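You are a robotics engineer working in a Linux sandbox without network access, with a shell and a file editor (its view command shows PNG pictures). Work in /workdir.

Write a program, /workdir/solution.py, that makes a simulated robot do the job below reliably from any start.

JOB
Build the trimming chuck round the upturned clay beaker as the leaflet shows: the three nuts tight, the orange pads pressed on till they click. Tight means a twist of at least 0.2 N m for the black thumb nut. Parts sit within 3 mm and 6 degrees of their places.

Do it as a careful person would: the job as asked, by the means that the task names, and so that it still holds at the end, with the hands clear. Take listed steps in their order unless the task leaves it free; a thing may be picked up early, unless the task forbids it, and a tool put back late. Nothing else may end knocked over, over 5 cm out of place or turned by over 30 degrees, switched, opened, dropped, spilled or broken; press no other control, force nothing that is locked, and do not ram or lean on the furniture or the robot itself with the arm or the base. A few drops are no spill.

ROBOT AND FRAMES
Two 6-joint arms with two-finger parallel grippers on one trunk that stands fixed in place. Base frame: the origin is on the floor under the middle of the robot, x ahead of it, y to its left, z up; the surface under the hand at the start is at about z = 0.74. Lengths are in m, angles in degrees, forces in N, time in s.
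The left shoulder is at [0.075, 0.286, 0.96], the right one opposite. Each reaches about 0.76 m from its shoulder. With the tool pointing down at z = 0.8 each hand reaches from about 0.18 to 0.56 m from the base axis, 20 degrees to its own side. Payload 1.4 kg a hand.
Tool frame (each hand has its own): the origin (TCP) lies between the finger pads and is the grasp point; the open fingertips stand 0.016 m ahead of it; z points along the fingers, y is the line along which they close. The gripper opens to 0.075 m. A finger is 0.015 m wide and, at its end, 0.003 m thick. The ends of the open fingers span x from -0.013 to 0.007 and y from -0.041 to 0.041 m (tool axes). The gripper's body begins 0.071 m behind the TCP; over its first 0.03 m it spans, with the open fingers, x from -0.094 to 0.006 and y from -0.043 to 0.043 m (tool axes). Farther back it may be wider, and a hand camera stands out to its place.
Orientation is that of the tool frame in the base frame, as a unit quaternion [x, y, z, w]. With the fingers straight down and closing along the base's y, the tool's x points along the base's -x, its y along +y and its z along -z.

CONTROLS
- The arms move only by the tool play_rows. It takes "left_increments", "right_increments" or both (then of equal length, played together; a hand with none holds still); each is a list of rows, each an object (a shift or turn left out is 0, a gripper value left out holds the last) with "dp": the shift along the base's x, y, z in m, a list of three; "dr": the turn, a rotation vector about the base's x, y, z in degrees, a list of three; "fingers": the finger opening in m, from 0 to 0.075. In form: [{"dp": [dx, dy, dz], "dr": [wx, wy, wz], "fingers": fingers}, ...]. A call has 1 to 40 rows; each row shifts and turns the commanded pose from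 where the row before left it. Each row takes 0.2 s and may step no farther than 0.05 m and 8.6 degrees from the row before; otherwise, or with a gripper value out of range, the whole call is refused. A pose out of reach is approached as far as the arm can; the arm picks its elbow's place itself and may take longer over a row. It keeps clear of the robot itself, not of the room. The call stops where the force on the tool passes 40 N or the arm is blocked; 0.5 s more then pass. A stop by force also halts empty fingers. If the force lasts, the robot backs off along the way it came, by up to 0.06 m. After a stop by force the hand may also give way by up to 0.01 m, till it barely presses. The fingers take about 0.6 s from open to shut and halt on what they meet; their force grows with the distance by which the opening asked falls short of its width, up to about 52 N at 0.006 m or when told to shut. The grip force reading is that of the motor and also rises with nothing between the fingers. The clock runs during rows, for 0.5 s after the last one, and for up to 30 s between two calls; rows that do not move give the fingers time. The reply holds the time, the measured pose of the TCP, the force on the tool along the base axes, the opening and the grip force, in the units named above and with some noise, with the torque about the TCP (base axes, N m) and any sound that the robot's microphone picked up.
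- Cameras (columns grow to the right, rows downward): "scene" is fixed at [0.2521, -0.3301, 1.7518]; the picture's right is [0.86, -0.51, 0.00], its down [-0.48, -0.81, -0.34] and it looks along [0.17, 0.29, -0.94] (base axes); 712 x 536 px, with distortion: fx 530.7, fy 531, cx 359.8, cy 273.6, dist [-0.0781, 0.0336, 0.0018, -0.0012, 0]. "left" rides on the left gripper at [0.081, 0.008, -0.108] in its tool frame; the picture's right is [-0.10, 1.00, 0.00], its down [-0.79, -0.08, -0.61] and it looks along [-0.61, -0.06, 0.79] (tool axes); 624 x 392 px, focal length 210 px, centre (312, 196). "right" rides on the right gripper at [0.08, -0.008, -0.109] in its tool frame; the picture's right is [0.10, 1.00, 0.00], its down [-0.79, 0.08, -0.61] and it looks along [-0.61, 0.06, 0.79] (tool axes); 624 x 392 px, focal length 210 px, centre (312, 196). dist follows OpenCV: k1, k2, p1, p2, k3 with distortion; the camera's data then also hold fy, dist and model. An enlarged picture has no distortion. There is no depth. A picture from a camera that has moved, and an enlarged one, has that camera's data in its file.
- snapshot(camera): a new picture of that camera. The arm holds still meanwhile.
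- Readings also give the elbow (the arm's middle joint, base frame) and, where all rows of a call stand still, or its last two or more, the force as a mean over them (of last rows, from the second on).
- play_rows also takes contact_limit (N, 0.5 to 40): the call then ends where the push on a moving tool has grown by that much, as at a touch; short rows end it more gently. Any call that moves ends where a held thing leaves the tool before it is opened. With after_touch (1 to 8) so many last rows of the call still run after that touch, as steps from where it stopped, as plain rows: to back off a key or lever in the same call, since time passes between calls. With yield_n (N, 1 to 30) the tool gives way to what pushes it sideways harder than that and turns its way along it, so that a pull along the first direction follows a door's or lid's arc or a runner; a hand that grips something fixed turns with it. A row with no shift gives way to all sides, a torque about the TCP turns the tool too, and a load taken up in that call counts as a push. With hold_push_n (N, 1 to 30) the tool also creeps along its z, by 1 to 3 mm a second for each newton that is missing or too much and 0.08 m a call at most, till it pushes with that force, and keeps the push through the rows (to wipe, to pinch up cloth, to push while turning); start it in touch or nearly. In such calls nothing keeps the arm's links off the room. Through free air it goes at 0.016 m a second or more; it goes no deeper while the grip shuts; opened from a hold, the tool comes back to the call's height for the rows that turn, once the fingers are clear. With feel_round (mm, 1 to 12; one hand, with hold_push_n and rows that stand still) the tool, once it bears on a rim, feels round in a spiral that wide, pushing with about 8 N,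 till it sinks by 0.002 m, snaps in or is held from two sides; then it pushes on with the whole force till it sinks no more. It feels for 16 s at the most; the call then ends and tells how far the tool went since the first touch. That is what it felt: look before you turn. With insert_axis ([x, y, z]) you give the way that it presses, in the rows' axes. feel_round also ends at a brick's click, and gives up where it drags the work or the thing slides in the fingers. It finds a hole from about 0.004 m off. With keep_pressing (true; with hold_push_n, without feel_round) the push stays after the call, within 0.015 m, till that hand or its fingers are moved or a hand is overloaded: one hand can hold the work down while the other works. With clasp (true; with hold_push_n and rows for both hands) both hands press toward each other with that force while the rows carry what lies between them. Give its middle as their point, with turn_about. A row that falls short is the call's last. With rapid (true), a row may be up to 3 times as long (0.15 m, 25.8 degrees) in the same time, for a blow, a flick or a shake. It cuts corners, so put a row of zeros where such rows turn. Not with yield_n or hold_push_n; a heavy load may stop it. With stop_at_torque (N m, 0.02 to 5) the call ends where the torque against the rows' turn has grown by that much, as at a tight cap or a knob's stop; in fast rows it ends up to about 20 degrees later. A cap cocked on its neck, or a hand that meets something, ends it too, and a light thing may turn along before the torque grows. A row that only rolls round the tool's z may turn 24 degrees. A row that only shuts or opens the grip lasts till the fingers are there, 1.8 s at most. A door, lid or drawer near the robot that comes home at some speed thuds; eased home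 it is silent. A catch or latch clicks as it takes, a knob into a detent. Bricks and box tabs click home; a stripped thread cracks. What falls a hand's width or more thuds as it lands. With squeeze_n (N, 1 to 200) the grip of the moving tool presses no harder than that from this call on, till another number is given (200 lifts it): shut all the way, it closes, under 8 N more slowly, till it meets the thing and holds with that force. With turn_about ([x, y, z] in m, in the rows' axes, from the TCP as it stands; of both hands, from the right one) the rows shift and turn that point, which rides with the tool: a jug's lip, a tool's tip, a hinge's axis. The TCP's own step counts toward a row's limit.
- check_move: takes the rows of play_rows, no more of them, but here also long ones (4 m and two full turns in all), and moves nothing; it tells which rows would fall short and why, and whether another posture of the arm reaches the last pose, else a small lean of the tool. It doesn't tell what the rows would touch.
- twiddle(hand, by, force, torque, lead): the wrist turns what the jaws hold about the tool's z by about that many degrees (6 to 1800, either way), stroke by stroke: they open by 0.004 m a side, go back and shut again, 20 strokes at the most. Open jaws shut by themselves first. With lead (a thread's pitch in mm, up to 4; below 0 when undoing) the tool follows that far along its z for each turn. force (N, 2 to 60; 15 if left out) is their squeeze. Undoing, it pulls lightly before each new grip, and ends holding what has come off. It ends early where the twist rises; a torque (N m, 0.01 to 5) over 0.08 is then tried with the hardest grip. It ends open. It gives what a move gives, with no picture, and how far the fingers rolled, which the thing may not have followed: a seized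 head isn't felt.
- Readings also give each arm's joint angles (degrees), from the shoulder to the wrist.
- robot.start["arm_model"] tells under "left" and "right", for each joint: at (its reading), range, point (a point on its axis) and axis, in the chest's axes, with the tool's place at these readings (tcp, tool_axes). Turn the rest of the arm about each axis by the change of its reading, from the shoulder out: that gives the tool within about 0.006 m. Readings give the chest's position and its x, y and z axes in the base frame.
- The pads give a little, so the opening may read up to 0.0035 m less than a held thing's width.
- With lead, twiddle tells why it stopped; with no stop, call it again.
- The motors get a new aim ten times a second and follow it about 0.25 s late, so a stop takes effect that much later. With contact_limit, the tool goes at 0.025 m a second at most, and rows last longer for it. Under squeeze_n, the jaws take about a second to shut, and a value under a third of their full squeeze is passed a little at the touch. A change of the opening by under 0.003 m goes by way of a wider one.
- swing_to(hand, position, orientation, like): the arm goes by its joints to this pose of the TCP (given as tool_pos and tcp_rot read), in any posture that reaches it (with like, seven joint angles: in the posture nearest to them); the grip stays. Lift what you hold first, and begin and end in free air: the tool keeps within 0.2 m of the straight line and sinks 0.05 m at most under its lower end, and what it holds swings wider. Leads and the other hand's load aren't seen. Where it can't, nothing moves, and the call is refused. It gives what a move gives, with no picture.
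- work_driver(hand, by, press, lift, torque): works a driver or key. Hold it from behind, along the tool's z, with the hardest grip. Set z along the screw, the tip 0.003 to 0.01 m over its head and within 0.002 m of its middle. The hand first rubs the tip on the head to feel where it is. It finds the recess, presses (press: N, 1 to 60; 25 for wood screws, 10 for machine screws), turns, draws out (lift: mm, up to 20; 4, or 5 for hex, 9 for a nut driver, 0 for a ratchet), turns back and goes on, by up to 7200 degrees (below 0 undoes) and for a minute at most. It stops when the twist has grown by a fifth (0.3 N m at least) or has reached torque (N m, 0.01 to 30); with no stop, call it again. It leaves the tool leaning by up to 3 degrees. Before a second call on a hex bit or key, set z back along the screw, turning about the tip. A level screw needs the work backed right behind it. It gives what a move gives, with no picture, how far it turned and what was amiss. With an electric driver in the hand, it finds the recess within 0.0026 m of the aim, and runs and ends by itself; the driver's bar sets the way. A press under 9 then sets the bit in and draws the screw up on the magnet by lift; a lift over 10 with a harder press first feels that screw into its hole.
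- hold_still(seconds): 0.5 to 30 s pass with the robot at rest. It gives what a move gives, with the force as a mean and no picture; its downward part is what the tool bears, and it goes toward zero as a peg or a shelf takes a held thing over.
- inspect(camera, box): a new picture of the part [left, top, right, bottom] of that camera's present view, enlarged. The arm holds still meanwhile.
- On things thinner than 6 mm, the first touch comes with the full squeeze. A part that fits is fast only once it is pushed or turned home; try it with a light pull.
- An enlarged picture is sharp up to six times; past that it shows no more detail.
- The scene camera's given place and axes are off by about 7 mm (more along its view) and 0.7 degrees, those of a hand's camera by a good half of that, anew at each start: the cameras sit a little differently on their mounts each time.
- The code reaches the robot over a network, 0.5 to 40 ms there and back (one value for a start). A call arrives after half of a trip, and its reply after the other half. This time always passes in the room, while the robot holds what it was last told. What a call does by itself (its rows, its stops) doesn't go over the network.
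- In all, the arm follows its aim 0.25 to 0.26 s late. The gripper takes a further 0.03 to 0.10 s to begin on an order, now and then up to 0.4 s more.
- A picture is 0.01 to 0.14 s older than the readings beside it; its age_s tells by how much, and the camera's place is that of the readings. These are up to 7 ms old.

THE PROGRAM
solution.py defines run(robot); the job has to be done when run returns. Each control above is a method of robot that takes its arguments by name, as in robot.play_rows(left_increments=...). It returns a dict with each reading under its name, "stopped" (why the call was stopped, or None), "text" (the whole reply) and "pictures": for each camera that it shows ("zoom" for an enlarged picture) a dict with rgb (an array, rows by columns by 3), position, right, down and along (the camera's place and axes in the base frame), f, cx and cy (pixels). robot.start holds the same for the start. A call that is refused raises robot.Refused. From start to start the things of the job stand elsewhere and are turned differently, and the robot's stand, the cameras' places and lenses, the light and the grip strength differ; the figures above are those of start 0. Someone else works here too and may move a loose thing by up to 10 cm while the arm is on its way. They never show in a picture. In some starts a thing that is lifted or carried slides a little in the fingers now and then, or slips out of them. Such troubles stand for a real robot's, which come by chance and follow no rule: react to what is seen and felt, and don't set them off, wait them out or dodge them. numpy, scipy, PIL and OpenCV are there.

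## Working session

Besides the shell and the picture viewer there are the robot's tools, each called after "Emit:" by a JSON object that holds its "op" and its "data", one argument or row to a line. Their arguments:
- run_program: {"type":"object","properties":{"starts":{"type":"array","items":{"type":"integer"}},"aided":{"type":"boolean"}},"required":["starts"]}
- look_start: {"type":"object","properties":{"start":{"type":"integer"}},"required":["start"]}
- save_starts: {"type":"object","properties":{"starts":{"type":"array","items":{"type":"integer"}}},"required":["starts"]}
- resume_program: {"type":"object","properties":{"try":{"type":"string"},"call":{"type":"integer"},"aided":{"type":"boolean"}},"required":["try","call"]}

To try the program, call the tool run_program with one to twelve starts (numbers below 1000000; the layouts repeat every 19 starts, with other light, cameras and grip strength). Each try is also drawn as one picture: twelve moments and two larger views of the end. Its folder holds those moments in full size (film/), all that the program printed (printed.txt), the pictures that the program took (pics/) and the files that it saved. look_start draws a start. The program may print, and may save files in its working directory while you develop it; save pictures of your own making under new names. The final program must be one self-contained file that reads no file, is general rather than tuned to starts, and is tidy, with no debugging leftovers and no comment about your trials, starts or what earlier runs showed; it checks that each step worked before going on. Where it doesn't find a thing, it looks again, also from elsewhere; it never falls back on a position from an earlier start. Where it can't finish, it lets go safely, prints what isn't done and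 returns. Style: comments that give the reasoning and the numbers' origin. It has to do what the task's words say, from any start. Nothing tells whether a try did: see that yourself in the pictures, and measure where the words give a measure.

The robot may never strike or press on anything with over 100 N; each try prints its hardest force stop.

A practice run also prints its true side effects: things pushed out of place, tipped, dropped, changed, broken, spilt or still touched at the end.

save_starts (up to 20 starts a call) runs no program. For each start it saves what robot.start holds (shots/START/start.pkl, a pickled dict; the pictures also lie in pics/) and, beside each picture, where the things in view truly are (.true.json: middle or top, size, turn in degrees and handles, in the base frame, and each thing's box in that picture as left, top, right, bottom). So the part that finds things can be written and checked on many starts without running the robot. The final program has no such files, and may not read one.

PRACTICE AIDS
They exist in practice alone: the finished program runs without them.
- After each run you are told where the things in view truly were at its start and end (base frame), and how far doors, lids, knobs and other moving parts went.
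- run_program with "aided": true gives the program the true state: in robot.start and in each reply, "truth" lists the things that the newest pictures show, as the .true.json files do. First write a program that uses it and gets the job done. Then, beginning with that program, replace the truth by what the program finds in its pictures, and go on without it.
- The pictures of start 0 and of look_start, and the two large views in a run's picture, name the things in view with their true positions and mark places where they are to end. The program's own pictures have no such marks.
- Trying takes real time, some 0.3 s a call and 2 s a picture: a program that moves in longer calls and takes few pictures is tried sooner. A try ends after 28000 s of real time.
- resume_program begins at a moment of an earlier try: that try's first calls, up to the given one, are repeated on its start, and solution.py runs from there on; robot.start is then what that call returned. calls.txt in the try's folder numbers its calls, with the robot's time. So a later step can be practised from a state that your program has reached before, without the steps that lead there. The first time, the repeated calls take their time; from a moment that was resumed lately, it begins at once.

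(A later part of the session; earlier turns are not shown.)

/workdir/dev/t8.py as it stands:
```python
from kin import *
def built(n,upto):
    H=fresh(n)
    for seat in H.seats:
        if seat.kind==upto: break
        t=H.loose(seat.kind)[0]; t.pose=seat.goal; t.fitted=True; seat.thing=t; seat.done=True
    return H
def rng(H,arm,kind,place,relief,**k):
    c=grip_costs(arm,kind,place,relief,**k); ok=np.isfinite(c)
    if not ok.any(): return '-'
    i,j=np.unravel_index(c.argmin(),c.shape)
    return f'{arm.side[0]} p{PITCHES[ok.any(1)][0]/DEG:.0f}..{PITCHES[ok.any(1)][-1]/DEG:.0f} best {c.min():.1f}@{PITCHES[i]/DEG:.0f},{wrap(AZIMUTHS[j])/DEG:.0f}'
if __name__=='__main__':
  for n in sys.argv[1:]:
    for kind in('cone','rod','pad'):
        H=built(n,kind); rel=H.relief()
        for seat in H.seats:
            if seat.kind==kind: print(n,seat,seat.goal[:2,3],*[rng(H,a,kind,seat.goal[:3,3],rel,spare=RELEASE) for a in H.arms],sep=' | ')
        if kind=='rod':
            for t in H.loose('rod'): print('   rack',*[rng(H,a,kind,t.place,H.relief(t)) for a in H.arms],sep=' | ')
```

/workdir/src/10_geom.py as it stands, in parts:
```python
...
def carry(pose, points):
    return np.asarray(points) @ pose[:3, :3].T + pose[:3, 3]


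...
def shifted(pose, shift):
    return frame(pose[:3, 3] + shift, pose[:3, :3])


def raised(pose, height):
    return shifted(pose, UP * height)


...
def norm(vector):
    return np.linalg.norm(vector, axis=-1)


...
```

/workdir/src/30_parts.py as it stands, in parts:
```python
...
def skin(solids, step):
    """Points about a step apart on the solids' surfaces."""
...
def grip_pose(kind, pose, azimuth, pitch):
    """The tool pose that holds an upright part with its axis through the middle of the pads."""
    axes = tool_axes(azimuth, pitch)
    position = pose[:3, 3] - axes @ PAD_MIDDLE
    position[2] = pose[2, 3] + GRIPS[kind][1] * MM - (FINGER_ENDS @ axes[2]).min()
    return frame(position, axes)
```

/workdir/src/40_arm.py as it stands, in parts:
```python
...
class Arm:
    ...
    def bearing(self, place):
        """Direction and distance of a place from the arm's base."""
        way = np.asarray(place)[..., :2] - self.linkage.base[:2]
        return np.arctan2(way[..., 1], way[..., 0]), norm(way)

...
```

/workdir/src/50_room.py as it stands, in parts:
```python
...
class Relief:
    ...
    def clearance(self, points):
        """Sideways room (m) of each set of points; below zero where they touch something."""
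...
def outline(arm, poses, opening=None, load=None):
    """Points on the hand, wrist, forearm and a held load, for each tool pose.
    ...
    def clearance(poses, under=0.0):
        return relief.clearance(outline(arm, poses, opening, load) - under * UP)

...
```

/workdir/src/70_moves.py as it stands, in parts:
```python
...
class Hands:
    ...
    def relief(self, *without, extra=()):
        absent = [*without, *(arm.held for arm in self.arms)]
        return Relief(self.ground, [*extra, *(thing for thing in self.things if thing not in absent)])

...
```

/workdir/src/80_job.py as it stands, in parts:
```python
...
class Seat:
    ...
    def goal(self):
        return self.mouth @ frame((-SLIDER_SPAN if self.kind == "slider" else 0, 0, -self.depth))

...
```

```bash
cd /workdir/dev; cat > t9.py <<'E'
from t8 import *
for n in (17,12,6):
  H=built(n,'pad'); rel=H.relief(); a=H.arms[1]; c=H.plate.place
  for seat in H.seats:
    if seat.kind!='pad' or a.bearing(seat.goal[:3,3])[1]<.57: continue
    print(n,seat,round(a.bearing(seat.goal[:3,3])[1],3))
    for lift,back,spare in((6.5,0,4),(6.5,0,2.5),(0,4,2.5),(6.5,4,2.5),(6.5,7,2.5)):
        best=[]
        for p in range(15,80,3):
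            for az in range(-90,130,5):
                g=grip_pose('pad',raised(seat.goal,lift*MM),az*DEG,p*DEG); g=shifted(g,-back*MM*rot(UP*az*DEG)[:,0])
                room=a.room([g,raised(g,.028)]).min()
                if room<.003: continue
                P=np.concatenate([carry(g,skin_) for skin_ in (a.skin(.038),a.skin(.038+2*spare*MM))])
                h=P[:,2]-PLATE_FACE; r=norm(P[:,:2]-c[:2])
                d=np.maximum(r-(.0357-h*(9.1/103)),h-.105).min()
                if rel.clearance(outline(a,[raised(g,.0)],.046)[:,:][:, (norm(outline(a,[g],.046)[0,:,:2]-c[:2])>.045)])[0]<.002: continue
                best.append((round(d*1000,1),p,az,round(room*1000)))
        best.sort(reverse=True); print('   ',lift,back,spare,[tuple(map(float,b)) for b in best[:3]])
E
python t9.py
```

```text
17 pad 1 0.606
    6.5 0 4 [(5.2, 39.0, 55.0, 4.0), (4.1, 42.0, 60.0, 6.0), (4.1, 42.0, 55.0, 14.0)]
    6.5 0 2.5 [(5.2, 39.0, 55.0, 4.0), (4.1, 42.0, 60.0, 6.0), (4.1, 42.0, 55.0, 14.0)]
    0 4 2.5 [(-0.6, 36.0, 50.0, 4.0), (-0.8, 39.0, 55.0, 8.0), (-1.4, 39.0, 50.0, 15.0)]
    6.5 4 2.5 [(3.0, 42.0, 60.0, 8.0), (2.3, 45.0, 60.0, 17.0), (1.7, 39.0, 55.0, 6.0)]
    6.5 7 2.5 [(0.7, 42.0, 60.0, 10.0), (0.2, 45.0, 60.0, 19.0), (-0.4, 48.0, 60.0, 28.0)]
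17 pad 3 0.585
    6.5 0 4 [(1.7, 78.0, 80.0, 6.0), (-0.2, 78.0, 75.0, 26.0), (-0.3, 75.0, 75.0, 31.0)]
    6.5 0 2.5 [(2.2, 78.0, 80.0, 6.0), (0.5, 78.0, 75.0, 26.0), (0.5, 75.0, 75.0, 31.0)]
    0 4 2.5 [(5.5, 78.0, 80.0, 5.0), (3.7, 78.0, 75.0, 25.0), (3.6, 75.0, 75.0, 31.0)]
    6.5 4 2.5 [(6.1, 78.0, 80.0, 4.0), (4.3, 78.0, 75.0, 25.0), (4.2, 75.0, 75.0, 31.0)]
    6.5 7 2.5 [(7.1, 78.0, 75.0, 25.0), (7.0, 75.0, 75.0, 30.0), (6.9, 72.0, 75.0, 25.0)]
12 pad 3 0.615
    6.5 0 4 [(6.2, 36.0, 0.0, 5.0), (5.7, 39.0, -5.0, 14.0), (5.5, 39.0, 0.0, 18.0)]
    6.5 0 2.5 [(6.2, 36.0, 0.0, 5.0), (5.7, 39.0, -5.0, 14.0), (5.5, 39.0, 0.0, 18.0)]
    0 4 2.5 [(0.7, 36.0, 0.0, 11.0), (0.7, 36.0, -5.0, 7.0), (-0.3, 36.0, 5.0, 14.0)]
    6.5 4 2.5 [(4.2, 36.0, -5.0, 5.0), (3.5, 39.0, -5.0, 17.0), (2.8, 42.0, -5.0, 29.0)]
    6.5 7 2.5 [(1.8, 36.0, -5.0, 8.0), (1.1, 39.0, -5.0, 20.0), (0.5, 42.0, -5.0, 32.0)]
6 pad 3 0.58
    6.5 0 4 [(7.2, 36.0, -25.0, 11.0), (6.1, 36.0, -30.0, 5.0), (6.1, 33.0, -20.0, 6.0)]
    6.5 0 2.5 [(7.2, 36.0, -25.0, 11.0), (6.1, 36.0, -30.0, 5.0), (6.1, 33.0, -20.0, 6.0)]
    0 4 2.5 [(2.1, 33.0, -25.0, 6.0), (1.9, 33.0, -20.0, 11.0), (0.7, 36.0, -20.0, 22.0)]
    6.5 4 2.5 [(5.0, 33.0, -25.0, 3.0), (4.2, 36.0, -25.0, 14.0), (3.5, 39.0, -25.0, 25.0)]
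    6.5 7 2.5 [(2.6, 33.0, -25.0, 6.0), (1.9, 36.0, -25.0, 16.0), (1.2, 39.0, -25.0, 27.0)]
```

```bash
cd /workdir; ls; wc -l src/*.py dev/*.py
```

```text
dev
pics
runs
shots
solution.py
src
start0
tmp
   211 src/10_geom.py
   217 src/20_fit.py
   162 src/30_parts.py
   229 src/40_arm.py
   233 src/50_room.py
   146 src/60_eyes.py
   202 src/65_survey.py
   449 src/70_moves.py
   303 src/80_job.py
    39 dev/dims.py
    53 dev/h.py
    39 dev/h2.py
    69 dev/kin.py
    41 dev/kin0.py
    23 dev/lib.py
    10 dev/m1.py
    26 dev/m2.py
    40 dev/m3.py
    37 dev/m4.py
    24 dev/m5.py
    11 dev/mont.py
    22 dev/sv.py
    13 dev/t1.py
     8 dev/t2.py
    13 dev/t3.py
    19 dev/t4.py
    15 dev/t5.py
     4 dev/t6.py
    20 dev/t7.py
    20 dev/t8.py
    19 dev/t9.py
    23 dev/x.py
  2740 total
```

```bash
cd /workdir; cat src/10_geom.py src/30_parts.py
```

```text
import collections
import functools
import itertools

import cv2
import numpy as np
from scipy import ndimage
from scipy.linalg import block_diag
from scipy.spatial import ConvexHull
from scipy.spatial.transform import Rotation

MM = 0.001
DEG = np.pi / 180
UP = np.array([0.0, 0.0, 1.0])


# ---------------------------------------------------------------- poses

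def rot(vector):
    """Rotation matrix of a rotation vector."""
    return cv2.Rodrigues(np.asarray(vector, float))[0]


def rotvec(matrix):
    return Rotation.from_matrix(matrix).as_rotvec()


def frame(position=(0, 0, 0), axes=None):
    pose = np.eye(4)
    pose[:3, 3] = position
    if axes is not None:
        pose[:3, :3] = axes
    return pose


def upright(x, y, z, yaw=0.0):
    return frame((x, y, z), rot(UP * yaw))


def inverse(pose):
    axes = pose[:3, :3].T
    return frame(-axes @ pose[:3, 3], axes)


def carry(pose, points):
    return np.asarray(points) @ pose[:3, :3].T + pose[:3, 3]


def nudged(pose, step):
    """The pose shifted by step[:3] and turned about its own origin by step[3:]."""
    return frame(pose[:3, 3] + step[:3], rot(step[3:]) @ pose[:3, :3])


def shifted(pose, shift):
    return frame(pose[:3, 3] + shift, pose[:3, :3])


def raised(pose, height):
    return shifted(pose, UP * height)


def gap(pose, base):
    """The step that nudges base into pose."""
    return np.r_[pose[:3, 3] - base[:3, 3], rotvec(pose[:3, :3] @ base[:3, :3].T)]


def heading(pose):
    return np.arctan2(pose[1, 0], pose[0, 0])


def tilt(pose):
    return np.arccos(np.clip(pose[2, 2], -1, 1))


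def wrap(angle):
    return (angle + np.pi) % (2 * np.pi) - np.pi


def norm(vector):
    return np.linalg.norm(vector, axis=-1)


def unit(vector):
    return vector / np.maximum(norm(vector), 1e-12)[..., None]


def apart(a, b):
    """Level distance between two poses."""
    return norm(a[:2, 3] - b[:2, 3])


# ---------------------------------------------------------------- shapes

class Convex:
    """A convex solid, kept as the planes that bound it."""

    def __init__(self, points):
        self.points = np.asarray(points, float)
        self.planes = np.unique(ConvexHull(self.points).equations.round(7), axis=0)
        self.middle = (self.points.min(0) + self.points.max(0)) / 2
        self.reach = norm(self.points - self.middle).max()

    def distance(self, points):
        """Distance of points from the solid (a little short beside its edges)."""
        return (points @ self.planes[:, :3].T + self.planes[:, 3]).max(-1)

    def hides(self, points, eye, grow):
        """Whether the solid, grown by that much, lies between each point and the eye."""
        start = points @ self.planes[:, :3].T + self.planes[:, 3] - grow
        rate = (eye - points) @ self.planes[:, :3].T
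        rate = np.where(np.abs(rate) < 1e-12, 1e-12, rate)
        cross = -start / rate
        enter = np.where(rate < 0, cross, 0).max(1)
        leave = np.where(rate > 0, cross, 1).min(1)
        return enter < leave


def corners(xs, ys, zs):
    return np.array(list(itertools.product(xs, ys, zs)), float)


def ring(radius, height, count):
    angle = np.arange(count) * 2 * np.pi / count
    return np.c_[radius * np.cos(angle), radius * np.sin(angle), np.full(count, height)]


class Shape:
    """A part as its visible edges and the convex solids that it is made of.

    The builders take millimetres and an optional place within the part.
    """

    def __init__(self):
        self.circles, self.flanks, self.lines, self.solids = [], [], [], []

    def turned(self, profile, rims, at=np.eye(4)):
        """A body of revolution from (radius, height) pairs; rims index its sharp ones."""
        profile = np.array(profile, float) * MM
        self.circles += [(at, *profile[i]) for i in rims]
        for low, high in zip(profile, profile[1:]):
            if high[1] > low[1]:
                self.solids.append(Convex(carry(at, np.r_[ring(*low, 24), ring(*high, 24)])))
            if high[1] - low[1] > 2.4 * MM:
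                self.flanks.append((at, *low, *high))
        return self

    def hole(self, radius, height, at=np.eye(4)):
        self.circles.append((at, radius * MM, height * MM))
        return self

    def block(self, xs, ys, zs, at=np.eye(4)):
        points = corners(xs, ys, zs) * MM
        self.solids.append(Convex(carry(at, points)))
        for a, b in itertools.combinations(points, 2):
            if np.count_nonzero(a - b) == 1:
                self.lines.append(carry(at, [a, b]))
        return self

    def bounds(self):
        points = np.concatenate([solid.points for solid in self.solids])
        return points.min(0), points.max(0)

    @property
    def height(self):
        return self.bounds[1][2]

    @property
    def middle(self):
        return sum(self.bounds) / 2

    @property
    def reach(self):
        return (self.bounds[1] - self.bounds[0]).max() * 0.6

    def edges(self, eye, step):
        """Points a step apart on every edge and outline seen from eye, and their tangents."""
        points, tangents = [], []
        for at, radius, height in self.circles:
            circle = ring(radius, height, int(np.clip(2 * np.pi * radius / step, 16, 700)))
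            points.append(carry(at, circle))
            tangents.append(np.cross(UP, circle) / radius @ at[:3, :3].T)
        lines = list(self.lines)
        for at, r0, z0, r1, z1 in self.flanks:
            # The outline of a cone is where its normal is square to the line of sight.
            x, y, z = carry(inverse(at), eye)
            cosine = (r0 + (z - z0) * (r1 - r0) / (z1 - z0)) / max(np.hypot(x, y), 1e-9)
            if abs(cosine) < 0.98:
                for angle in np.arctan2(y, x) + np.array([-1, 1]) * np.arccos(cosine):
                    c, s = np.cos(angle), np.sin(angle)
                    lines.append(carry(at, [[r0 * c, r0 * s, z0], [r1 * c, r1 * s, z1]]))
        for a, b in lines:
            count = int(np.clip(norm(b - a) / step, 1, 200))
            points.append(a + np.outer((np.arange(count) + 0.5) / count, b - a))
            tangents.append(np.tile(unit(b - a), (count, 1)))
        return np.concatenate(points), np.concatenate(tangents)


def hidden(points, eye, blockers):
    """Which points are covered; blockers are (solids, pose, margin)."""
    covered = np.zeros(len(points), bool)
    for solids, pose, grow in blockers:
        back = inverse(pose)
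        local, source = carry(back, points), carry(back, eye)
        rays = unit(local - source)
        for solid in solids:
            near = norm(np.cross(rays, solid.middle - source)) < solid.reach + 2 * abs(grow)
            near &= ~covered
            if near.any():
                covered[near] = solid.hides(local[near], source, grow)
    return covered


# ---------------------------------------------------------------- the parts and the hand
# Sizes are the kit's own, in millimetres, taken from enlarged pictures of each part.
# A part's origin is the middle of its underside; the slider's lies under its socket,
# with x running to its stud hole. The plate's origin is the middle of its face.

TABLE = 0.74
PLATE_FACE = TABLE + 36 * MM
STUD_CIRCLE = 92.6 * MM
STUD_HEIGHT = 24 * MM
SLIDER_SPAN = 42.4 * MM     # from the socket to the stud hole
SLIDER_BAR = 11.8 * MM
SOCKET_MOUTH = 22 * MM
SOCKET_FLOOR = 4 * MM
PIN_HOLE = 14 * MM          # depth of the plate's centre hole
RACK_HOLES = [frame((x * MM, 0, 5 * MM)) for x in (-66, -22, 22, 66)]
ROD_COLLAR = 59 * MM        # top of the collar, on which the pad comes to rest
SLOTS = [upright(0, 0, 0, k * 120 * DEG) for k in range(3)]


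def plate_shape():
    shape = Shape().turned([(112, -15.5), (112, 0)], [0, 1]).hole(6.6, 0)
    for slot in SLOTS:
        for side in (-1, 1):
            shape.block((62.7, 106.9), (12.5 * side, 16.5 * side), (0, 4), slot)
        shape.turned([(2.9, 0), (2.9, 23), (1.9, 24)], [2], slot @ frame((STUD_CIRCLE, 0, 0)))
    return shape


SHAPES = {
    "plate": plate_shape(),
    "slider": Shape().turned([(10.6, 0), (10.6, 20.7), (9.1, 22.2)], [0, 1, 2]).hole(5.2, 22.2)
                     .block((9.2, 56.2), (-11.9, 11.9), (0, 11.6))
                     .hole(3.6, 11.6, frame((SLIDER_SPAN, 0, 0))),
    "nut": Shape().turned([(7, 0), (7, 3), (13.3, 3), (13.6, 4), (13.6, 13), (13, 14)], [2, 5]).hole(3.4, 14),
    "pin": Shape().turned([(5, 0), (6, 1), (6, 45), (5, 46)], [1, 2, 3]),
    "cone": Shape().turned([(29.6, 0), (29.6, 10), (21.1, 24)], [0, 2]).hole(6.3, 24),
    "beaker": Shape().turned([(35.7, 0), (26.6, 103), (26.1, 105)], [0, 2]),
    "rod": Shape().turned([(3, 0), (4, 1), (4, 55), (7.5, 55), (7.5, 59), (4, 59), (4, 71), (3, 72)],
                          [1, 3, 4, 6, 7]),
    "pad": Shape().turned([(17, 0), (19, 2), (19, 16), (17, 18)], [0, 1, 2, 3]),
    "spinner": Shape().turned([(21, 0), (21, 5), (10, 7.5), (10, 18), (8.5, 19.4)], [0, 1, 2, 4]),
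    "rack": Shape().block((-82, 82), (-20, 20), (0, 25)),
}

# How each part is held: width between the fingers, height of the fingertips over its
# underside (mm), and squeeze (N). The tips stay above whatever the part is set into or
# between; the damp clay gets a light grip.
GRIPS = {
    "slider": (21.2, 13.5, 200), "nut": (27.0, 3.5, 200), "pin": (12.0, 29.0, 200),
    "cone": (59.2, 3.0, 200), "beaker": (58.0, 72.0, 40), "rod": (8.0, 60.5, 200),
    "pad": (38.0, 4.0, 200), "spinner": (20.0, 9.0, 200),
}
# Behind the beaker a leaning hand needs more height, so there these are held this much higher.
HIGHER = {"rod": 3 * MM, "pad": 6.5 * MM}
# For dragging: the radius of a part's foot, and the flat places on top where a fingertip may bear.
FLATS = {
    "slider": (20 * MM, np.array([(24, 0, 11.6), (51, 0, 11.6)]) * MM),
    "nut": (9 * MM, np.array([(0, 0, 14)]) * MM),
    "cone": (29 * MM, np.r_[[(0, 0, 24)], ring(13, 24, 8)] * MM),
    "pad": (17 * MM, np.r_[[(0, 0, 18)], ring(9, 18, 8)] * MM),
    "spinner": (21 * MM, np.r_[[(0, 0, 19.4)], ring(4, 19.4, 8), ring(16, 6.2, 16)] * MM),
}
WIDE_OPEN = 0.075
RELEASE = 4 * MM    # how far each finger stands off a part that has been let go
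PAD_MIDDLE = np.array([-1.5, 0, 7]) * MM    # tool frame: the middle of the fingers' narrow ends
FINGER_ENDS = np.array([[6.5, 0, 16], [-5, 0, 16]]) * MM
# A finger's sections from its tip back: tool z, far edge's x, thickness.
FINGER = [(16, -5, 2.6), (-13, -27, 7.7), (-46, -58, 21), (-59, -94, 25), (-73, -94, 25)]


def finger_outline():
    """The edges of the open fingers that the hand's own camera sees against the room."""
    shape = Shape()
    inner = [(-5, 0, 14), (-8.7, 0, 10), (-16.1, 0, 2), (-21.6, 0, -6), (-26.3, 0, -14)]
    outer = [(6, 2.5, 14), (6, 3.4, 10), (6, 7.7, -14), (6, 21, -46)]
    for side in (-1, 1):
        for edge in ([(4, 0, 14)] + inner, outer):
            points = (np.array(edge) * MM + [0, WIDE_OPEN / 2, 0]) * [1, side, 1]
            shape.lines += list(zip(points, points[1:]))
    return shape


@functools.lru_cache(None)
def hand_solids(opening_mm, side):
    """Fingers, gripper body, wrist, camera and camera stalk, in the tool frame."""
    pieces = [[(x, sign * (opening_mm / 2 + y), z) for z, far, thick in ends
               for x in (6.5, far) for y in (0, thick)]
              for sign in (-1, 1) for ends in zip(FINGER, FINGER[1:])]
    across = 9 if side == "left" else -9
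    cube = corners((-13, 13), (-13, 13), (-13, 13)) @ rot([0, -37.7 * DEG, 0]).T
    pieces += [corners((-94, 6), (-46, 46), (-97, -71)),
               np.r_[ring(31, -95, 8), ring(36, -135, 8), ring(36, -205, 8)] + [-44, 0, 0],
               cube + [91.5, across, -124],
               corners((-15, 85), (0, across), (-133, -121))]
    return [Convex(np.array(piece) * MM) for piece in pieces]


def skin(solids, step):
    """Points about a step apart on the solids' surfaces."""
    found = []
    for solid in solids:
        for corner in solid.points[ConvexHull(solid.points).simplices]:
            n = int(norm(corner - np.roll(corner, 1, 0)).max() / step * 1.5) + 1
            i, j = np.tril_indices(n + 1)
            found.append(np.c_[n - i, j, i - j] / n @ corner)
    points = np.concatenate(found)
    cells = (points / step).round() @ [1, 1e3, 1e6]
    thinned = points[np.unique(cells, return_index=True)[1]]
    return np.concatenate([thinned] + [s.points for s in solids if len(s.points) <= 16])


@functools.lru_cache(None)
def hand_skin(opening_mm, side):
    solids = hand_solids(opening_mm, side)
    return np.r_[skin([solids[0], solids[4]], 4 * MM), skin(solids, 11 * MM)]


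@functools.lru_cache(None)
def part_skin(kind, step):
    return skin(SHAPES[kind].solids, step)


class Thing:
    """A part, where it is believed to be, and how sure that is."""

    def __init__(self, kind, pose, spread=None):
        self.kind, self.pose, self.spread = kind, pose, spread
        self.shape = SHAPES[kind]
        self.fitted = False     # built into the chuck
        self.slot = None

    @property
    def place(self):
        return self.pose[:3, 3]

    @property
    def middle(self):
        return carry(self.pose, self.shape.middle)


def tool_axes(azimuth, pitch, roll=0.0):
    """Fingers pointing down, leant by pitch toward azimuth, then rolled about themselves."""
    return rot(UP * azimuth) @ rot([0, -pitch, 0]) @ np.diag([-1.0, 1, -1]) @ rot(UP * roll)


def open_for(kind, spare=7 * MM):
    """The opening that leaves that much on each side of a part."""
    return min(GRIPS[kind][0] * MM + 2 * spare, WIDE_OPEN)


def azimuth_of(tool):
    return np.arctan2(-tool[..., 0, 1], tool[..., 1, 1])


def grip_pose(kind, pose, azimuth, pitch):
    """The tool pose that holds an upright part with its axis through the middle of the pads."""
    axes = tool_axes(azimuth, pitch)
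    position = pose[:3, 3] - axes @ PAD_MIDDLE
    position[2] = pose[2, 3] + GRIPS[kind][1] * MM - (FINGER_ENDS @ axes[2]).min()
    return frame(position, axes)
```

```bash
cd /workdir; cat src/40_arm.py src/50_room.py
```

```text
# ---------------------------------------------------------------- the arms

class Trouble(Exception):
    """A step did not work out; the text says how."""


class Linkage:
    """Closed-form kinematics of one arm, from the lengths in the robot's own arm model."""

    def __init__(self, model, chest):
        used = [0, 1, 3, 4, 5, 6]   # the model's third joint does not exist on this arm
        points = np.array(model["point"])[used] + chest
        axes = unit(np.array(model["axis"])[used])
        self.limits = np.array(model["range"])[used] * DEG
        self.base = points[0] * [1, 1, 0]
        out = unit((points[3] - self.base) * [1, 1, 0])
        tool = frame(np.array(model["tcp"]) + chest, np.array(model["tool_axes"]).T)
        wrist = points[4] + axes[4] * ((points[5] - points[4]) @ axes[4])
        self.wrist = carry(inverse(tool), wrist)
        self.shoulder = np.array([(points[1] - self.base) @ out, points[1][2]])
        self.links = norm(np.diff([*points[1:4], wrist], axis=0))
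        # The readings of the model's own pose fix the zero and the sense of every joint.
        across = np.cross(UP, out)
        self.sense = np.sign([axes[0] @ UP, *(axes[1:4] @ across), axes[4] @ out,
                              axes[5] @ tool[:3, 2]])
        self.zero = 0.0
        self.zero = np.array(model["at"])[used] * DEG - self.solve(tool)[0]

    def solve(self, poses):
        """Joint angles for tool poses, with the joints' points and axes and the spare reach."""
        z, y = poses[..., :3, 2], poses[..., :3, 1]
        wrist = poses[..., :3, :3] @ self.wrist + poses[..., :3, 3]
        out = unit((wrist - self.base) * [1, 1, 0])
        across = np.cross(UP, out)

        def dot(a, b):
            return (a * b).sum(-1)

        def in_plane(angle):
            return np.sin(angle)[..., None] * out + np.cos(angle)[..., None] * UP

        last = unit(z - dot(z, across)[..., None] * across)
        shoulder = self.base + self.shoulder[0] * out + self.shoulder[1] * UP
        fourth = wrist - self.links[2] * last
        line = fourth - shoulder
        upper, fore, span = self.links[0], self.links[1], norm(line)
        bend = np.arccos(np.clip((span ** 2 - upper ** 2 - fore ** 2) / (2 * upper * fore), -1, 1))
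        lift = (np.arctan2(dot(line, out), line[..., 2])
                - np.arctan2(fore * np.sin(bend), upper + fore * np.cos(bend)))
        dip = np.pi - np.arctan2(dot(last, out), -last[..., 2])
        swivel = np.cross(last, across)
        side = np.cross(swivel, z)
        angles = np.stack([np.arctan2(out[..., 1], out[..., 0]), lift, bend, dip - lift - bend,
                           np.arcsin(dot(z, across)),
                           np.arctan2(dot(np.cross(side, y), z), dot(side, y))], -1)
        points = [self.base + 0 * out, shoulder, shoulder + upper * in_plane(lift), fourth, wrist, wrist]
        axes = [UP + 0 * out, across, across, across, swivel, z]
        return (angles * self.sense + self.zero, np.stack(points, -2), np.stack(axes, -2),
                upper + fore - span)

    def room(self, poses):
        """How far inside the workspace poses lie (m); a degree of a joint counts as 2 mm."""
        angles, _, _, spare = self.solve(poses)
        inside = np.minimum(angles - self.limits[:, 0], self.limits[:, 1] - angles)
        inside[..., 2] = self.limits[2, 1] - angles[..., 2]    # a straight elbow is in spare
        return np.minimum(spare, inside.min(-1) / DEG * 2 * MM)


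class Arm:
    """One arm: its commands, and a Kalman filter on where its tool truly is.

    The tool's true pose differs from the reading by a shift and turn of the whole arm, an
    offset in each joint, sag in the three pitch joints, and a rest that changes with posture.
    """

    REST = doubt(1.2, 0.35)

    def __init__(self, robot, side):
        self.robot, self.side = robot, side
        start = robot.start
        self.linkage = Linkage(start["arm_model"][side], np.array(start["chest position"]))
        self.error = np.zeros(21)
        # Sized by the stated errors: a centimetre for the whole, degrees in the wrist.
        self.covariance = block_diag(
            doubt((12, 12, 4), (0.3, 0.3, 0.7)),
            np.diag((np.array([0.7, 0.7, 1, 2, 2, 2, 1.5, 2, 6]) * DEG) ** 2), self.REST)
        self.angles = None
        self.take(start)
        self.command = self.reading
        self.given_mount = inverse(self.reading) @ Picture(start["pictures"][side]).given
        self.mount = self.given_mount
        self.held = self.grip = self.grip_spread = self.taken_from = None
        self.heard, self.calibrated = "", False

    def take(self, reply):
        side = self.side
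        self.opening = reply[side + "_gripper_width"]
        self.force = np.array(reply[side + "_ft_force"])
        self.torque = np.array(reply[side + "_ft_torque"])
        self.note(frame(reply[side + "_tool_pos"],
                        Rotation.from_quat(reply[side + "_tcp_rot"]).as_matrix()))

    def note(self, reading):
        """Take in a new reading; the more the joints moved, the less the old rest says."""
        angles = self.linkage.solve(reading)[0]
        if self.angles is not None:
            kept = np.r_[np.ones(15), np.full(6, np.exp(-norm(angles - self.angles) / (25 * DEG)))]
            self.error *= kept
            self.covariance *= np.outer(kept, kept)
            self.covariance[15:, 15:] += self.REST * (1 - kept[-1] ** 2)
        self.reading, self.angles = reading, angles

    def effect(self, reading):
        """How each entry of the error nudges the tool at that reading (or those readings)."""
        angles, points, axes, _ = self.linkage.solve(reading)
        tip = reading[..., None, :3, 3]
        joints = np.concatenate([np.cross(axes, tip - points), axes], -1)
        whole = np.eye(6) + np.zeros_like(joints)
        whole[..., 3:, :3] = np.cross(np.eye(3), tip - points[..., 1:2, :])
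        weight = (points[..., 4:5, :] + tip) / 2
        levers = (np.cross(UP, weight - points[..., 1:4, :]) * axes[..., 1:2, :]).sum(-1)
        kept = np.exp(-norm(angles - self.angles) / (25 * DEG))[..., None, None]
        rows = [whole, joints, joints[..., 1:4, :] * levers[..., None], kept * np.eye(6)]
        return np.concatenate(rows, -2).swapaxes(-1, -2)

    @property
    def pose(self):
        return nudged(self.reading, self.effect(self.reading) @ self.error)

    @property
    def spread(self):
        effect = self.effect(self.reading)
        return effect @ self.covariance @ effect.T

    def learn(self, tool):
        """Fold a fit of the tool's pose, begun from pose and spread, into the filter."""
        gain = self.covariance @ self.effect(self.reading).T @ np.linalg.inv(tool.doubt)
        self.error += gain @ gap(tool.local, tool.guess)
        self.covariance -= gain @ (tool.doubt - tool.spread) @ gain.T
        self.covariance[15:, 15:] += doubt(0.1, 0.03)   # readings are steady to 0.1 mm

    def as_read(self, pose):
        """The reading at which the tool will truly be at that pose."""
        reading = pose
        for _ in range(2):
            reading = nudged(pose, -self.effect(reading) @ self.error)
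        return reading

    def roughly_as_read(self, poses):
        """The same for many poses at once, good enough to judge their reach."""
        poses = np.array(poses)
        step = self.effect(poses) @ self.error
        turn = Rotation.from_rotvec(-step[..., 3:].reshape(-1, 3)).as_matrix()
        poses[..., :3, 3] -= step[..., :3]
        poses[..., :3, :3] = turn.reshape(*poses.shape[:-2], 3, 3) @ poses[..., :3, :3]
        return poses

    def room(self, poses):
        return self.linkage.room(self.roughly_as_read(poses))

    def solids(self, opening=None):
        return hand_solids(round((self.opening if opening is None else opening) / MM), self.side)

    def skin(self, opening=None):
        opening = self.opening if opening is None else opening
        return hand_skin(2 * round(opening / MM / 2), self.side)

    def bearing(self, place):
        """Direction and distance of a place from the arm's base."""
        way = np.asarray(place)[..., :2] - self.linkage.base[:2]
        return np.arctan2(way[..., 1], way[..., 0]), norm(way)

    def play(self, commands, fingers=None, **options):
        """Send command poses (as read), one a row; whether the arm went through them all."""
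        rows, last = [], self.command
        for command in commands:
            step = gap(command, last)
            parts = int(max(norm(step[:3]) / 0.049, norm(step[3:]) / (8.5 * DEG))) + 1
            row = {"dp": (step[:3] / parts).tolist(), "dr": (step[3:] / DEG / parts).tolist()}
            if fingers is not None:
                row["fingers"] = float(np.clip(fingers, 0, WIDE_OPEN))
            rows += [row] * parts
            last = command
        for first in range(0, len(rows), 40):
            reply = self.robot.play_rows(**{self.side + "_increments": rows[first:first + 40]},
                                         **options)
            self.take(reply)
            self.heard += "".join(line for line in reply["text"].split("\n") if "heard" in line)
            if reply["stopped"] or "out of reach" in reply["text"]:
                # The controller has dropped the rest and goes on from where the tool got to.
                self.command = self.reading
                return False
        self.command = last
        return True

    def reach_for(self, poses, fingers=None, **options):
        """Go through true poses; a last row of rest lets the arm catch up."""
        commands = [self.as_read(pose) for pose in poses]
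        return self.play(commands + commands[-1:], fingers, **options)

    def follow(self, poses, fingers=None):
        """The same through free air, where the reading also tells what is truly commanded.

        Part of the lag is friction, which turns with the motion, so only a share is believed;
        least in height, where the lag has to tell a touch.
        """
        if not self.reach_for(poses, fingers):
            raise Trouble(f"the {self.side} arm was stopped on its way")
        self.command = nudged(self.command, self.lag * [0.4, 0.4, 0.15, 0.4, 0.4, 0.4])

    def glide(self, pose, step=6 * MM, fingers=None):
        """A short straight move."""
        self.follow(between(self.pose, pose, step), fingers)

    @property
    def lag(self):
        return gap(self.reading, self.command)

    def set_fingers(self, opening, **options):
        self.play([self.command] * 2, opening, **options)


def between(start, end, step, turn=6 * DEG):
    """Poses along the straight way, the end included."""
    way = gap(end, start)
    count = int(max(norm(way[:3]) / step, norm(way[3:]) / turn)) + 1
    return [nudged(start, way * (i + 1) / count) for i in range(count)]


# ---------------------------------------------------------------- keeping clear of things

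class Relief:
    """Heights of all that stands on the table, swollen sideways by a series of margins."""

    CELL = 2 * MM
    CORNER = np.array([-0.3, -0.9])     # the map covers what the two arms can reach
    CELLS = (650, 950)
    LAYERS = 14

    def __init__(self, ground, things):
        height = ground.copy()
        for thing in things:
            points = carry(thing.pose, part_skin(thing.kind, 1.5 * MM))
            np.maximum.at(height.ravel(), self.cells(points), points[:, 2])
        layers = [height]
        for i in range(1, self.LAYERS):     # crosses and squares in turn add up to an octagon
            shape = cv2.MORPH_CROSS if i % 2 else cv2.MORPH_RECT
            layers.append(cv2.dilate(layers[-1], cv2.getStructuringElement(shape, (3, 3))))
        self.layers = np.stack(layers).reshape(self.LAYERS, -1)

    @classmethod
    def cells(cls, points):
        index = ((points[..., :2] - cls.CORNER) / cls.CELL + 0.5).astype(int)
        return np.ravel_multi_index(np.moveaxis(index, -1, 0), cls.CELLS, mode="clip")

    @classmethod
    def places(cls):
        return np.moveaxis(np.indices(cls.CELLS), 0, -1) * cls.CELL + cls.CORNER

    @classmethod
    def bare(cls, arms):
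        """The table, and the beam that carries the arms with the berth the controller gives it."""
        places = cls.places()
        left, right = (places - arm.error[:2] for arm in arms)
        x, y = np.moveaxis(np.where(places[..., 1:] > 0, left, right), -1, 0)
        return np.where((x < 0.16) & (np.abs(y) < 0.455), 0.915, TABLE).astype(np.float32)

    def clearance(self, points):
        """Sideways room (m) of each set of points; below zero where they touch something."""
        cells, heights = self.cells(points), points[..., 2]
        sets, close = np.nonzero(self.layers[-1, cells] > heights)
        free = (self.layers[:, cells[sets, close]] <= heights[sets, close]).sum(0)
        layers = np.full(len(points), self.LAYERS)
        np.minimum.at(layers, sets, free)
        return (layers - 1) * self.CELL


def outline(arm, poses, opening=None, load=None):
    """Points on the hand, wrist, forearm and a held load, for each tool pose.

    They are lowered by what a tilt of two degrees can do, so that the margin under the
    gripper's body is wider than that under the fingertips.
    """
    poses = np.asarray(poses)
    local = arm.skin(opening)
    if load is not None:
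        local = np.r_[local, load]
    points = local @ poses[:, :3, :3].transpose(0, 2, 1) + poses[:, None, :3, 3]
    points[..., 2] -= 0.5 * MM + 0.035 * norm(local)
    _, joints, axes, _ = arm.linkage.solve(poses)
    across = axes[:, 1, None] * 0.04    # half the width of the links
    spine = spread_along(joints[:, 2:5], 9) - 0.05 * UP
    return np.concatenate([points, spine, spine + across, spine - across], 1)


def spread_along(corners, count):
    """Points along each line that joins the corners, count to a piece."""
    shares = np.linspace(0, 1, count)[:, None]
    points = corners[:, :-1, None] * (1 - shares) + corners[:, 1:, None] * shares
    return points.reshape(len(corners), -1, 3)


def beads(arm, poses):
    """Centres of balls, some 5 cm in radius, that together hold the arm at each pose."""
    poses = np.asarray(poses)
    hand = np.array([(-10, 0, -15), (-50, 0, -70), (0, 0, -70), (-44, 0, -120), (70, 0, -120)]) * MM
    return np.concatenate([spread_along(arm.linkage.solve(poses)[1][:, 1:5], 6),
                           hand @ poses[:, :3, :3].transpose(0, 2, 1) + poses[:, None, :3, 3]], 1)


def berth(arm, poses, other, other_poses=()):
    """Room (m) between the arm at each pose and the other, where that is and is about to be."""
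    theirs = beads(other, [other.pose, *other_poses]).reshape(-1, 3)
    between_them = beads(arm, poses)[:, :, None] - theirs
    return norm(between_them).min((1, 2)) - 0.10


def pulled_in(arm, poses, spare=8 * MM):
    """The poses drawn toward the arm's base as far as needed to leave it some spare reach."""
    poses = np.array(poses)
    for _ in range(4):
        short = np.maximum(spare - arm.linkage.solve(arm.roughly_as_read(poses))[3], 0)
        poses[:, :2, 3] -= unit(poses[:, :2, 3] - arm.linkage.base[:2]) * short[:, None]
    return poses


def sweep(arm, start, end, step):
    """Poses from start to end, swinging round the arm's base as the joints would."""
    def polar(pose):
        bearing, radius = arm.bearing(pose[:3, 3])
        azimuth = azimuth_of(pose)
        lean = rot(-UP * azimuth) @ pose[:3, :3]
        return np.array([bearing, radius, pose[2, 3], bearing + wrap(azimuth - bearing)]), lean

    (first, lean), (last, final_lean) = polar(start), polar(end)
    change, turn = last - first, rotvec(final_lean @ lean.T)
    length = norm(change[:3] * [max(first[1], last[1]), 1, 1])
    count = int(max(length / step, np.hypot(change[3], norm(turn)) / (7.5 * DEG))) + 1
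    poses = []
    for share in np.arange(1, count + 1) / count:
        bearing, radius, height, azimuth = first + share * change
        position = arm.linkage.base + [radius * np.cos(bearing), radius * np.sin(bearing), height]
        poses.append(frame(position, rot(UP * azimuth) @ rot(turn * share) @ lean))
    return poses


def climb(arm, pose, clearance):
    """Poses that lead upward from a pose, swerving or leaning only where reach or room run out."""
    def ease(poses):
        return np.minimum(arm.room(poses), 8 * MM), np.minimum(clearance(poses), 12 * MM)

    moves = np.array(list(itertools.product((-1, 0, 1), (-1, 0, 1), (0, 1), (-1, 0, 1))))
    worth = (3 * moves[:, 2] - 0.5 * norm(moves[:, [0, 1, 3]])) * MM - ~moves.any(1)
    (room,), (clear,) = ease([pose])
    for _ in range(40):
        options = [raised(pose, 15 * MM)]
        rooms, clears = ease(options)
        best = 0
        if rooms[0] < room or clears[0] < clear:
            options = [nudged(pose, np.r_[move[:3] * [7, 7, 12] * MM, pose[:3, 1] * move[3] * 3 * DEG])
                       for move in moves]
            rooms, clears = ease(options)
            allowed = (rooms >= min(room, 2 * MM)) & (clears >= min(clear, 4 * MM))
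            best = np.where(allowed, worth + rooms + clears, -2).argmax()
        pose, room, clear = options[best], rooms[best], clears[best]
        yield pose


def route(arm, start, goal, relief, opening=None):
    """The lowest way up, across and down that keeps well clear of things, or None."""
    load = None if arm.held is None else carry(arm.grip, part_skin(arm.held.kind, 5 * MM))
    pace = 0.04 if load is None else 0.03

    def clearance(poses, under=0.0):
        return relief.clearance(outline(arm, poses, opening, load) - under * UP)

    legs = [start], [goal]
    climbs = [climb(arm, leg[0], clearance) for leg in legs]
    for height in np.arange(min(start[2, 3], goal[2, 3]), 1.1, 15 * MM):
        for leg, onward in zip(legs, climbs):
            while leg[-1][2, 3] < height - 5 * MM and (pose := next(onward, None)) is not None:
                leg.append(pose)
        tops = [leg[-1] for leg in legs]
        across = pulled_in(arm, sweep(arm, *tops, pace / 3))
        # The arm trails its command and cuts corners, hence 15 mm under it and beside it.
        if clearance([tops[0], *across], 15 * MM).min() >= 15 * MM and arm.room(across).min() >= 2 * MM:
            return [*legs[0][1:], *pulled_in(arm, sweep(arm, *tops, pace)), *legs[1][::-1]]
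    return None


PITCHES = np.arange(-30, 67, 3) * DEG
TURN_STEP = 5 * DEG
AZIMUTHS = np.arange(72) * TURN_STEP


@functools.lru_cache(None)
def grip_table(kind):
    """Tool poses on a part at the origin, for each pitch and azimuth."""
    return np.array([[grip_pose(kind, np.eye(4), azimuth, pitch) for azimuth in AZIMUTHS]
                     for pitch in PITCHES])


def awkwardness(arm, poses, relief, openings, rise=25 * MM, slack=0.0, view=True):
    """How awkward each tool pose is, to be reached from that far above (inf: impossible).

    A lean, a turned wrist, a stretched arm, a narrow gap and a blocked view each cost precision.
    """
    turn = wrap(azimuth_of(poses) - arm.bearing(poses[..., :3, 3])[0])
    pitch = np.arctan2(-poses[..., 2, 0], -poses[..., 2, 2])
    costs = np.abs(pitch - 12 * DEG) / (30 * DEG) + (turn / (70 * DEG)) ** 2
    possible = arm.linkage.room(poses) > -25 * MM
    near = poses[possible]
    if len(near):
        above = near.copy()
        above[:, 2, 3] += rise
        room = np.minimum(arm.room(near), arm.room(above))
        extra = np.where(room < 2 * MM + slack, np.inf, 3 * np.exp(-np.abs(room) / (10 * MM)))
        reached = np.isfinite(extra)
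        if reached.any():
            clear = np.min([relief.clearance(outline(arm, near[reached], o)) for o in openings], 0)
            extra[reached] += np.where(clear < MM + slack, np.inf, 6 * np.exp(-clear / (5 * MM)))
            sight = np.linspace(arm.mount[:3, 3], PAD_MIDDLE, 20)[:-3]
            sight = sight @ near[:, :3, :3].transpose(0, 2, 1) + near[:, None, :3, 3]
            extra += view * (relief.clearance(sight) < 8 * MM)
        costs[possible] += extra
    costs[~possible] = np.inf
    return costs


def grip_costs(arm, kind, place, relief, spare=7 * MM, **options):
    """The awkwardness of holding a part that stands at place, for each pitch and azimuth."""
    openings = open_for(kind, spare), open_for(kind, 0)
    return awkwardness(arm, frame(place) @ grip_table(kind), relief, openings, **options)


class Carry:
    """The best way to take a part from one place to another, for each turn it may be given.

    The pitch must be the same at both ends for the part to stay upright. Costs are
    tables by arm, pitch and azimuth; a round part may be turned by any amount.
    """

    def __init__(self, kind, here, there):
        turns = np.arange(len(AZIMUTHS))
        self.total = np.stack([here + np.roll(there, -turn, -1) for turn in turns])
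        costs = self.total.min((1, 2, 3))
        self.turns = turns if kind == "slider" else np.full_like(turns, costs.argmin())
        self.costs = costs[self.turns]

    def choice(self, turn, arms):
        """The arm, the pitch, and the azimuths at the two ends."""
        turn = self.turns[turn]
        arm, pitch, azimuth = np.unravel_index(self.total[turn].argmin(), self.total.shape[1:])
        return arms[arm], PITCHES[pitch], AZIMUTHS[azimuth], AZIMUTHS[azimuth] + AZIMUTHS[turn]


def chained(first, second):
    """Costs of two carries in a row by total turn, and the first one's share of that turn."""
    table = np.stack([cost + np.roll(second, turn) for turn, cost in enumerate(first)])
    return table.min(0), table.argmin(0)
```

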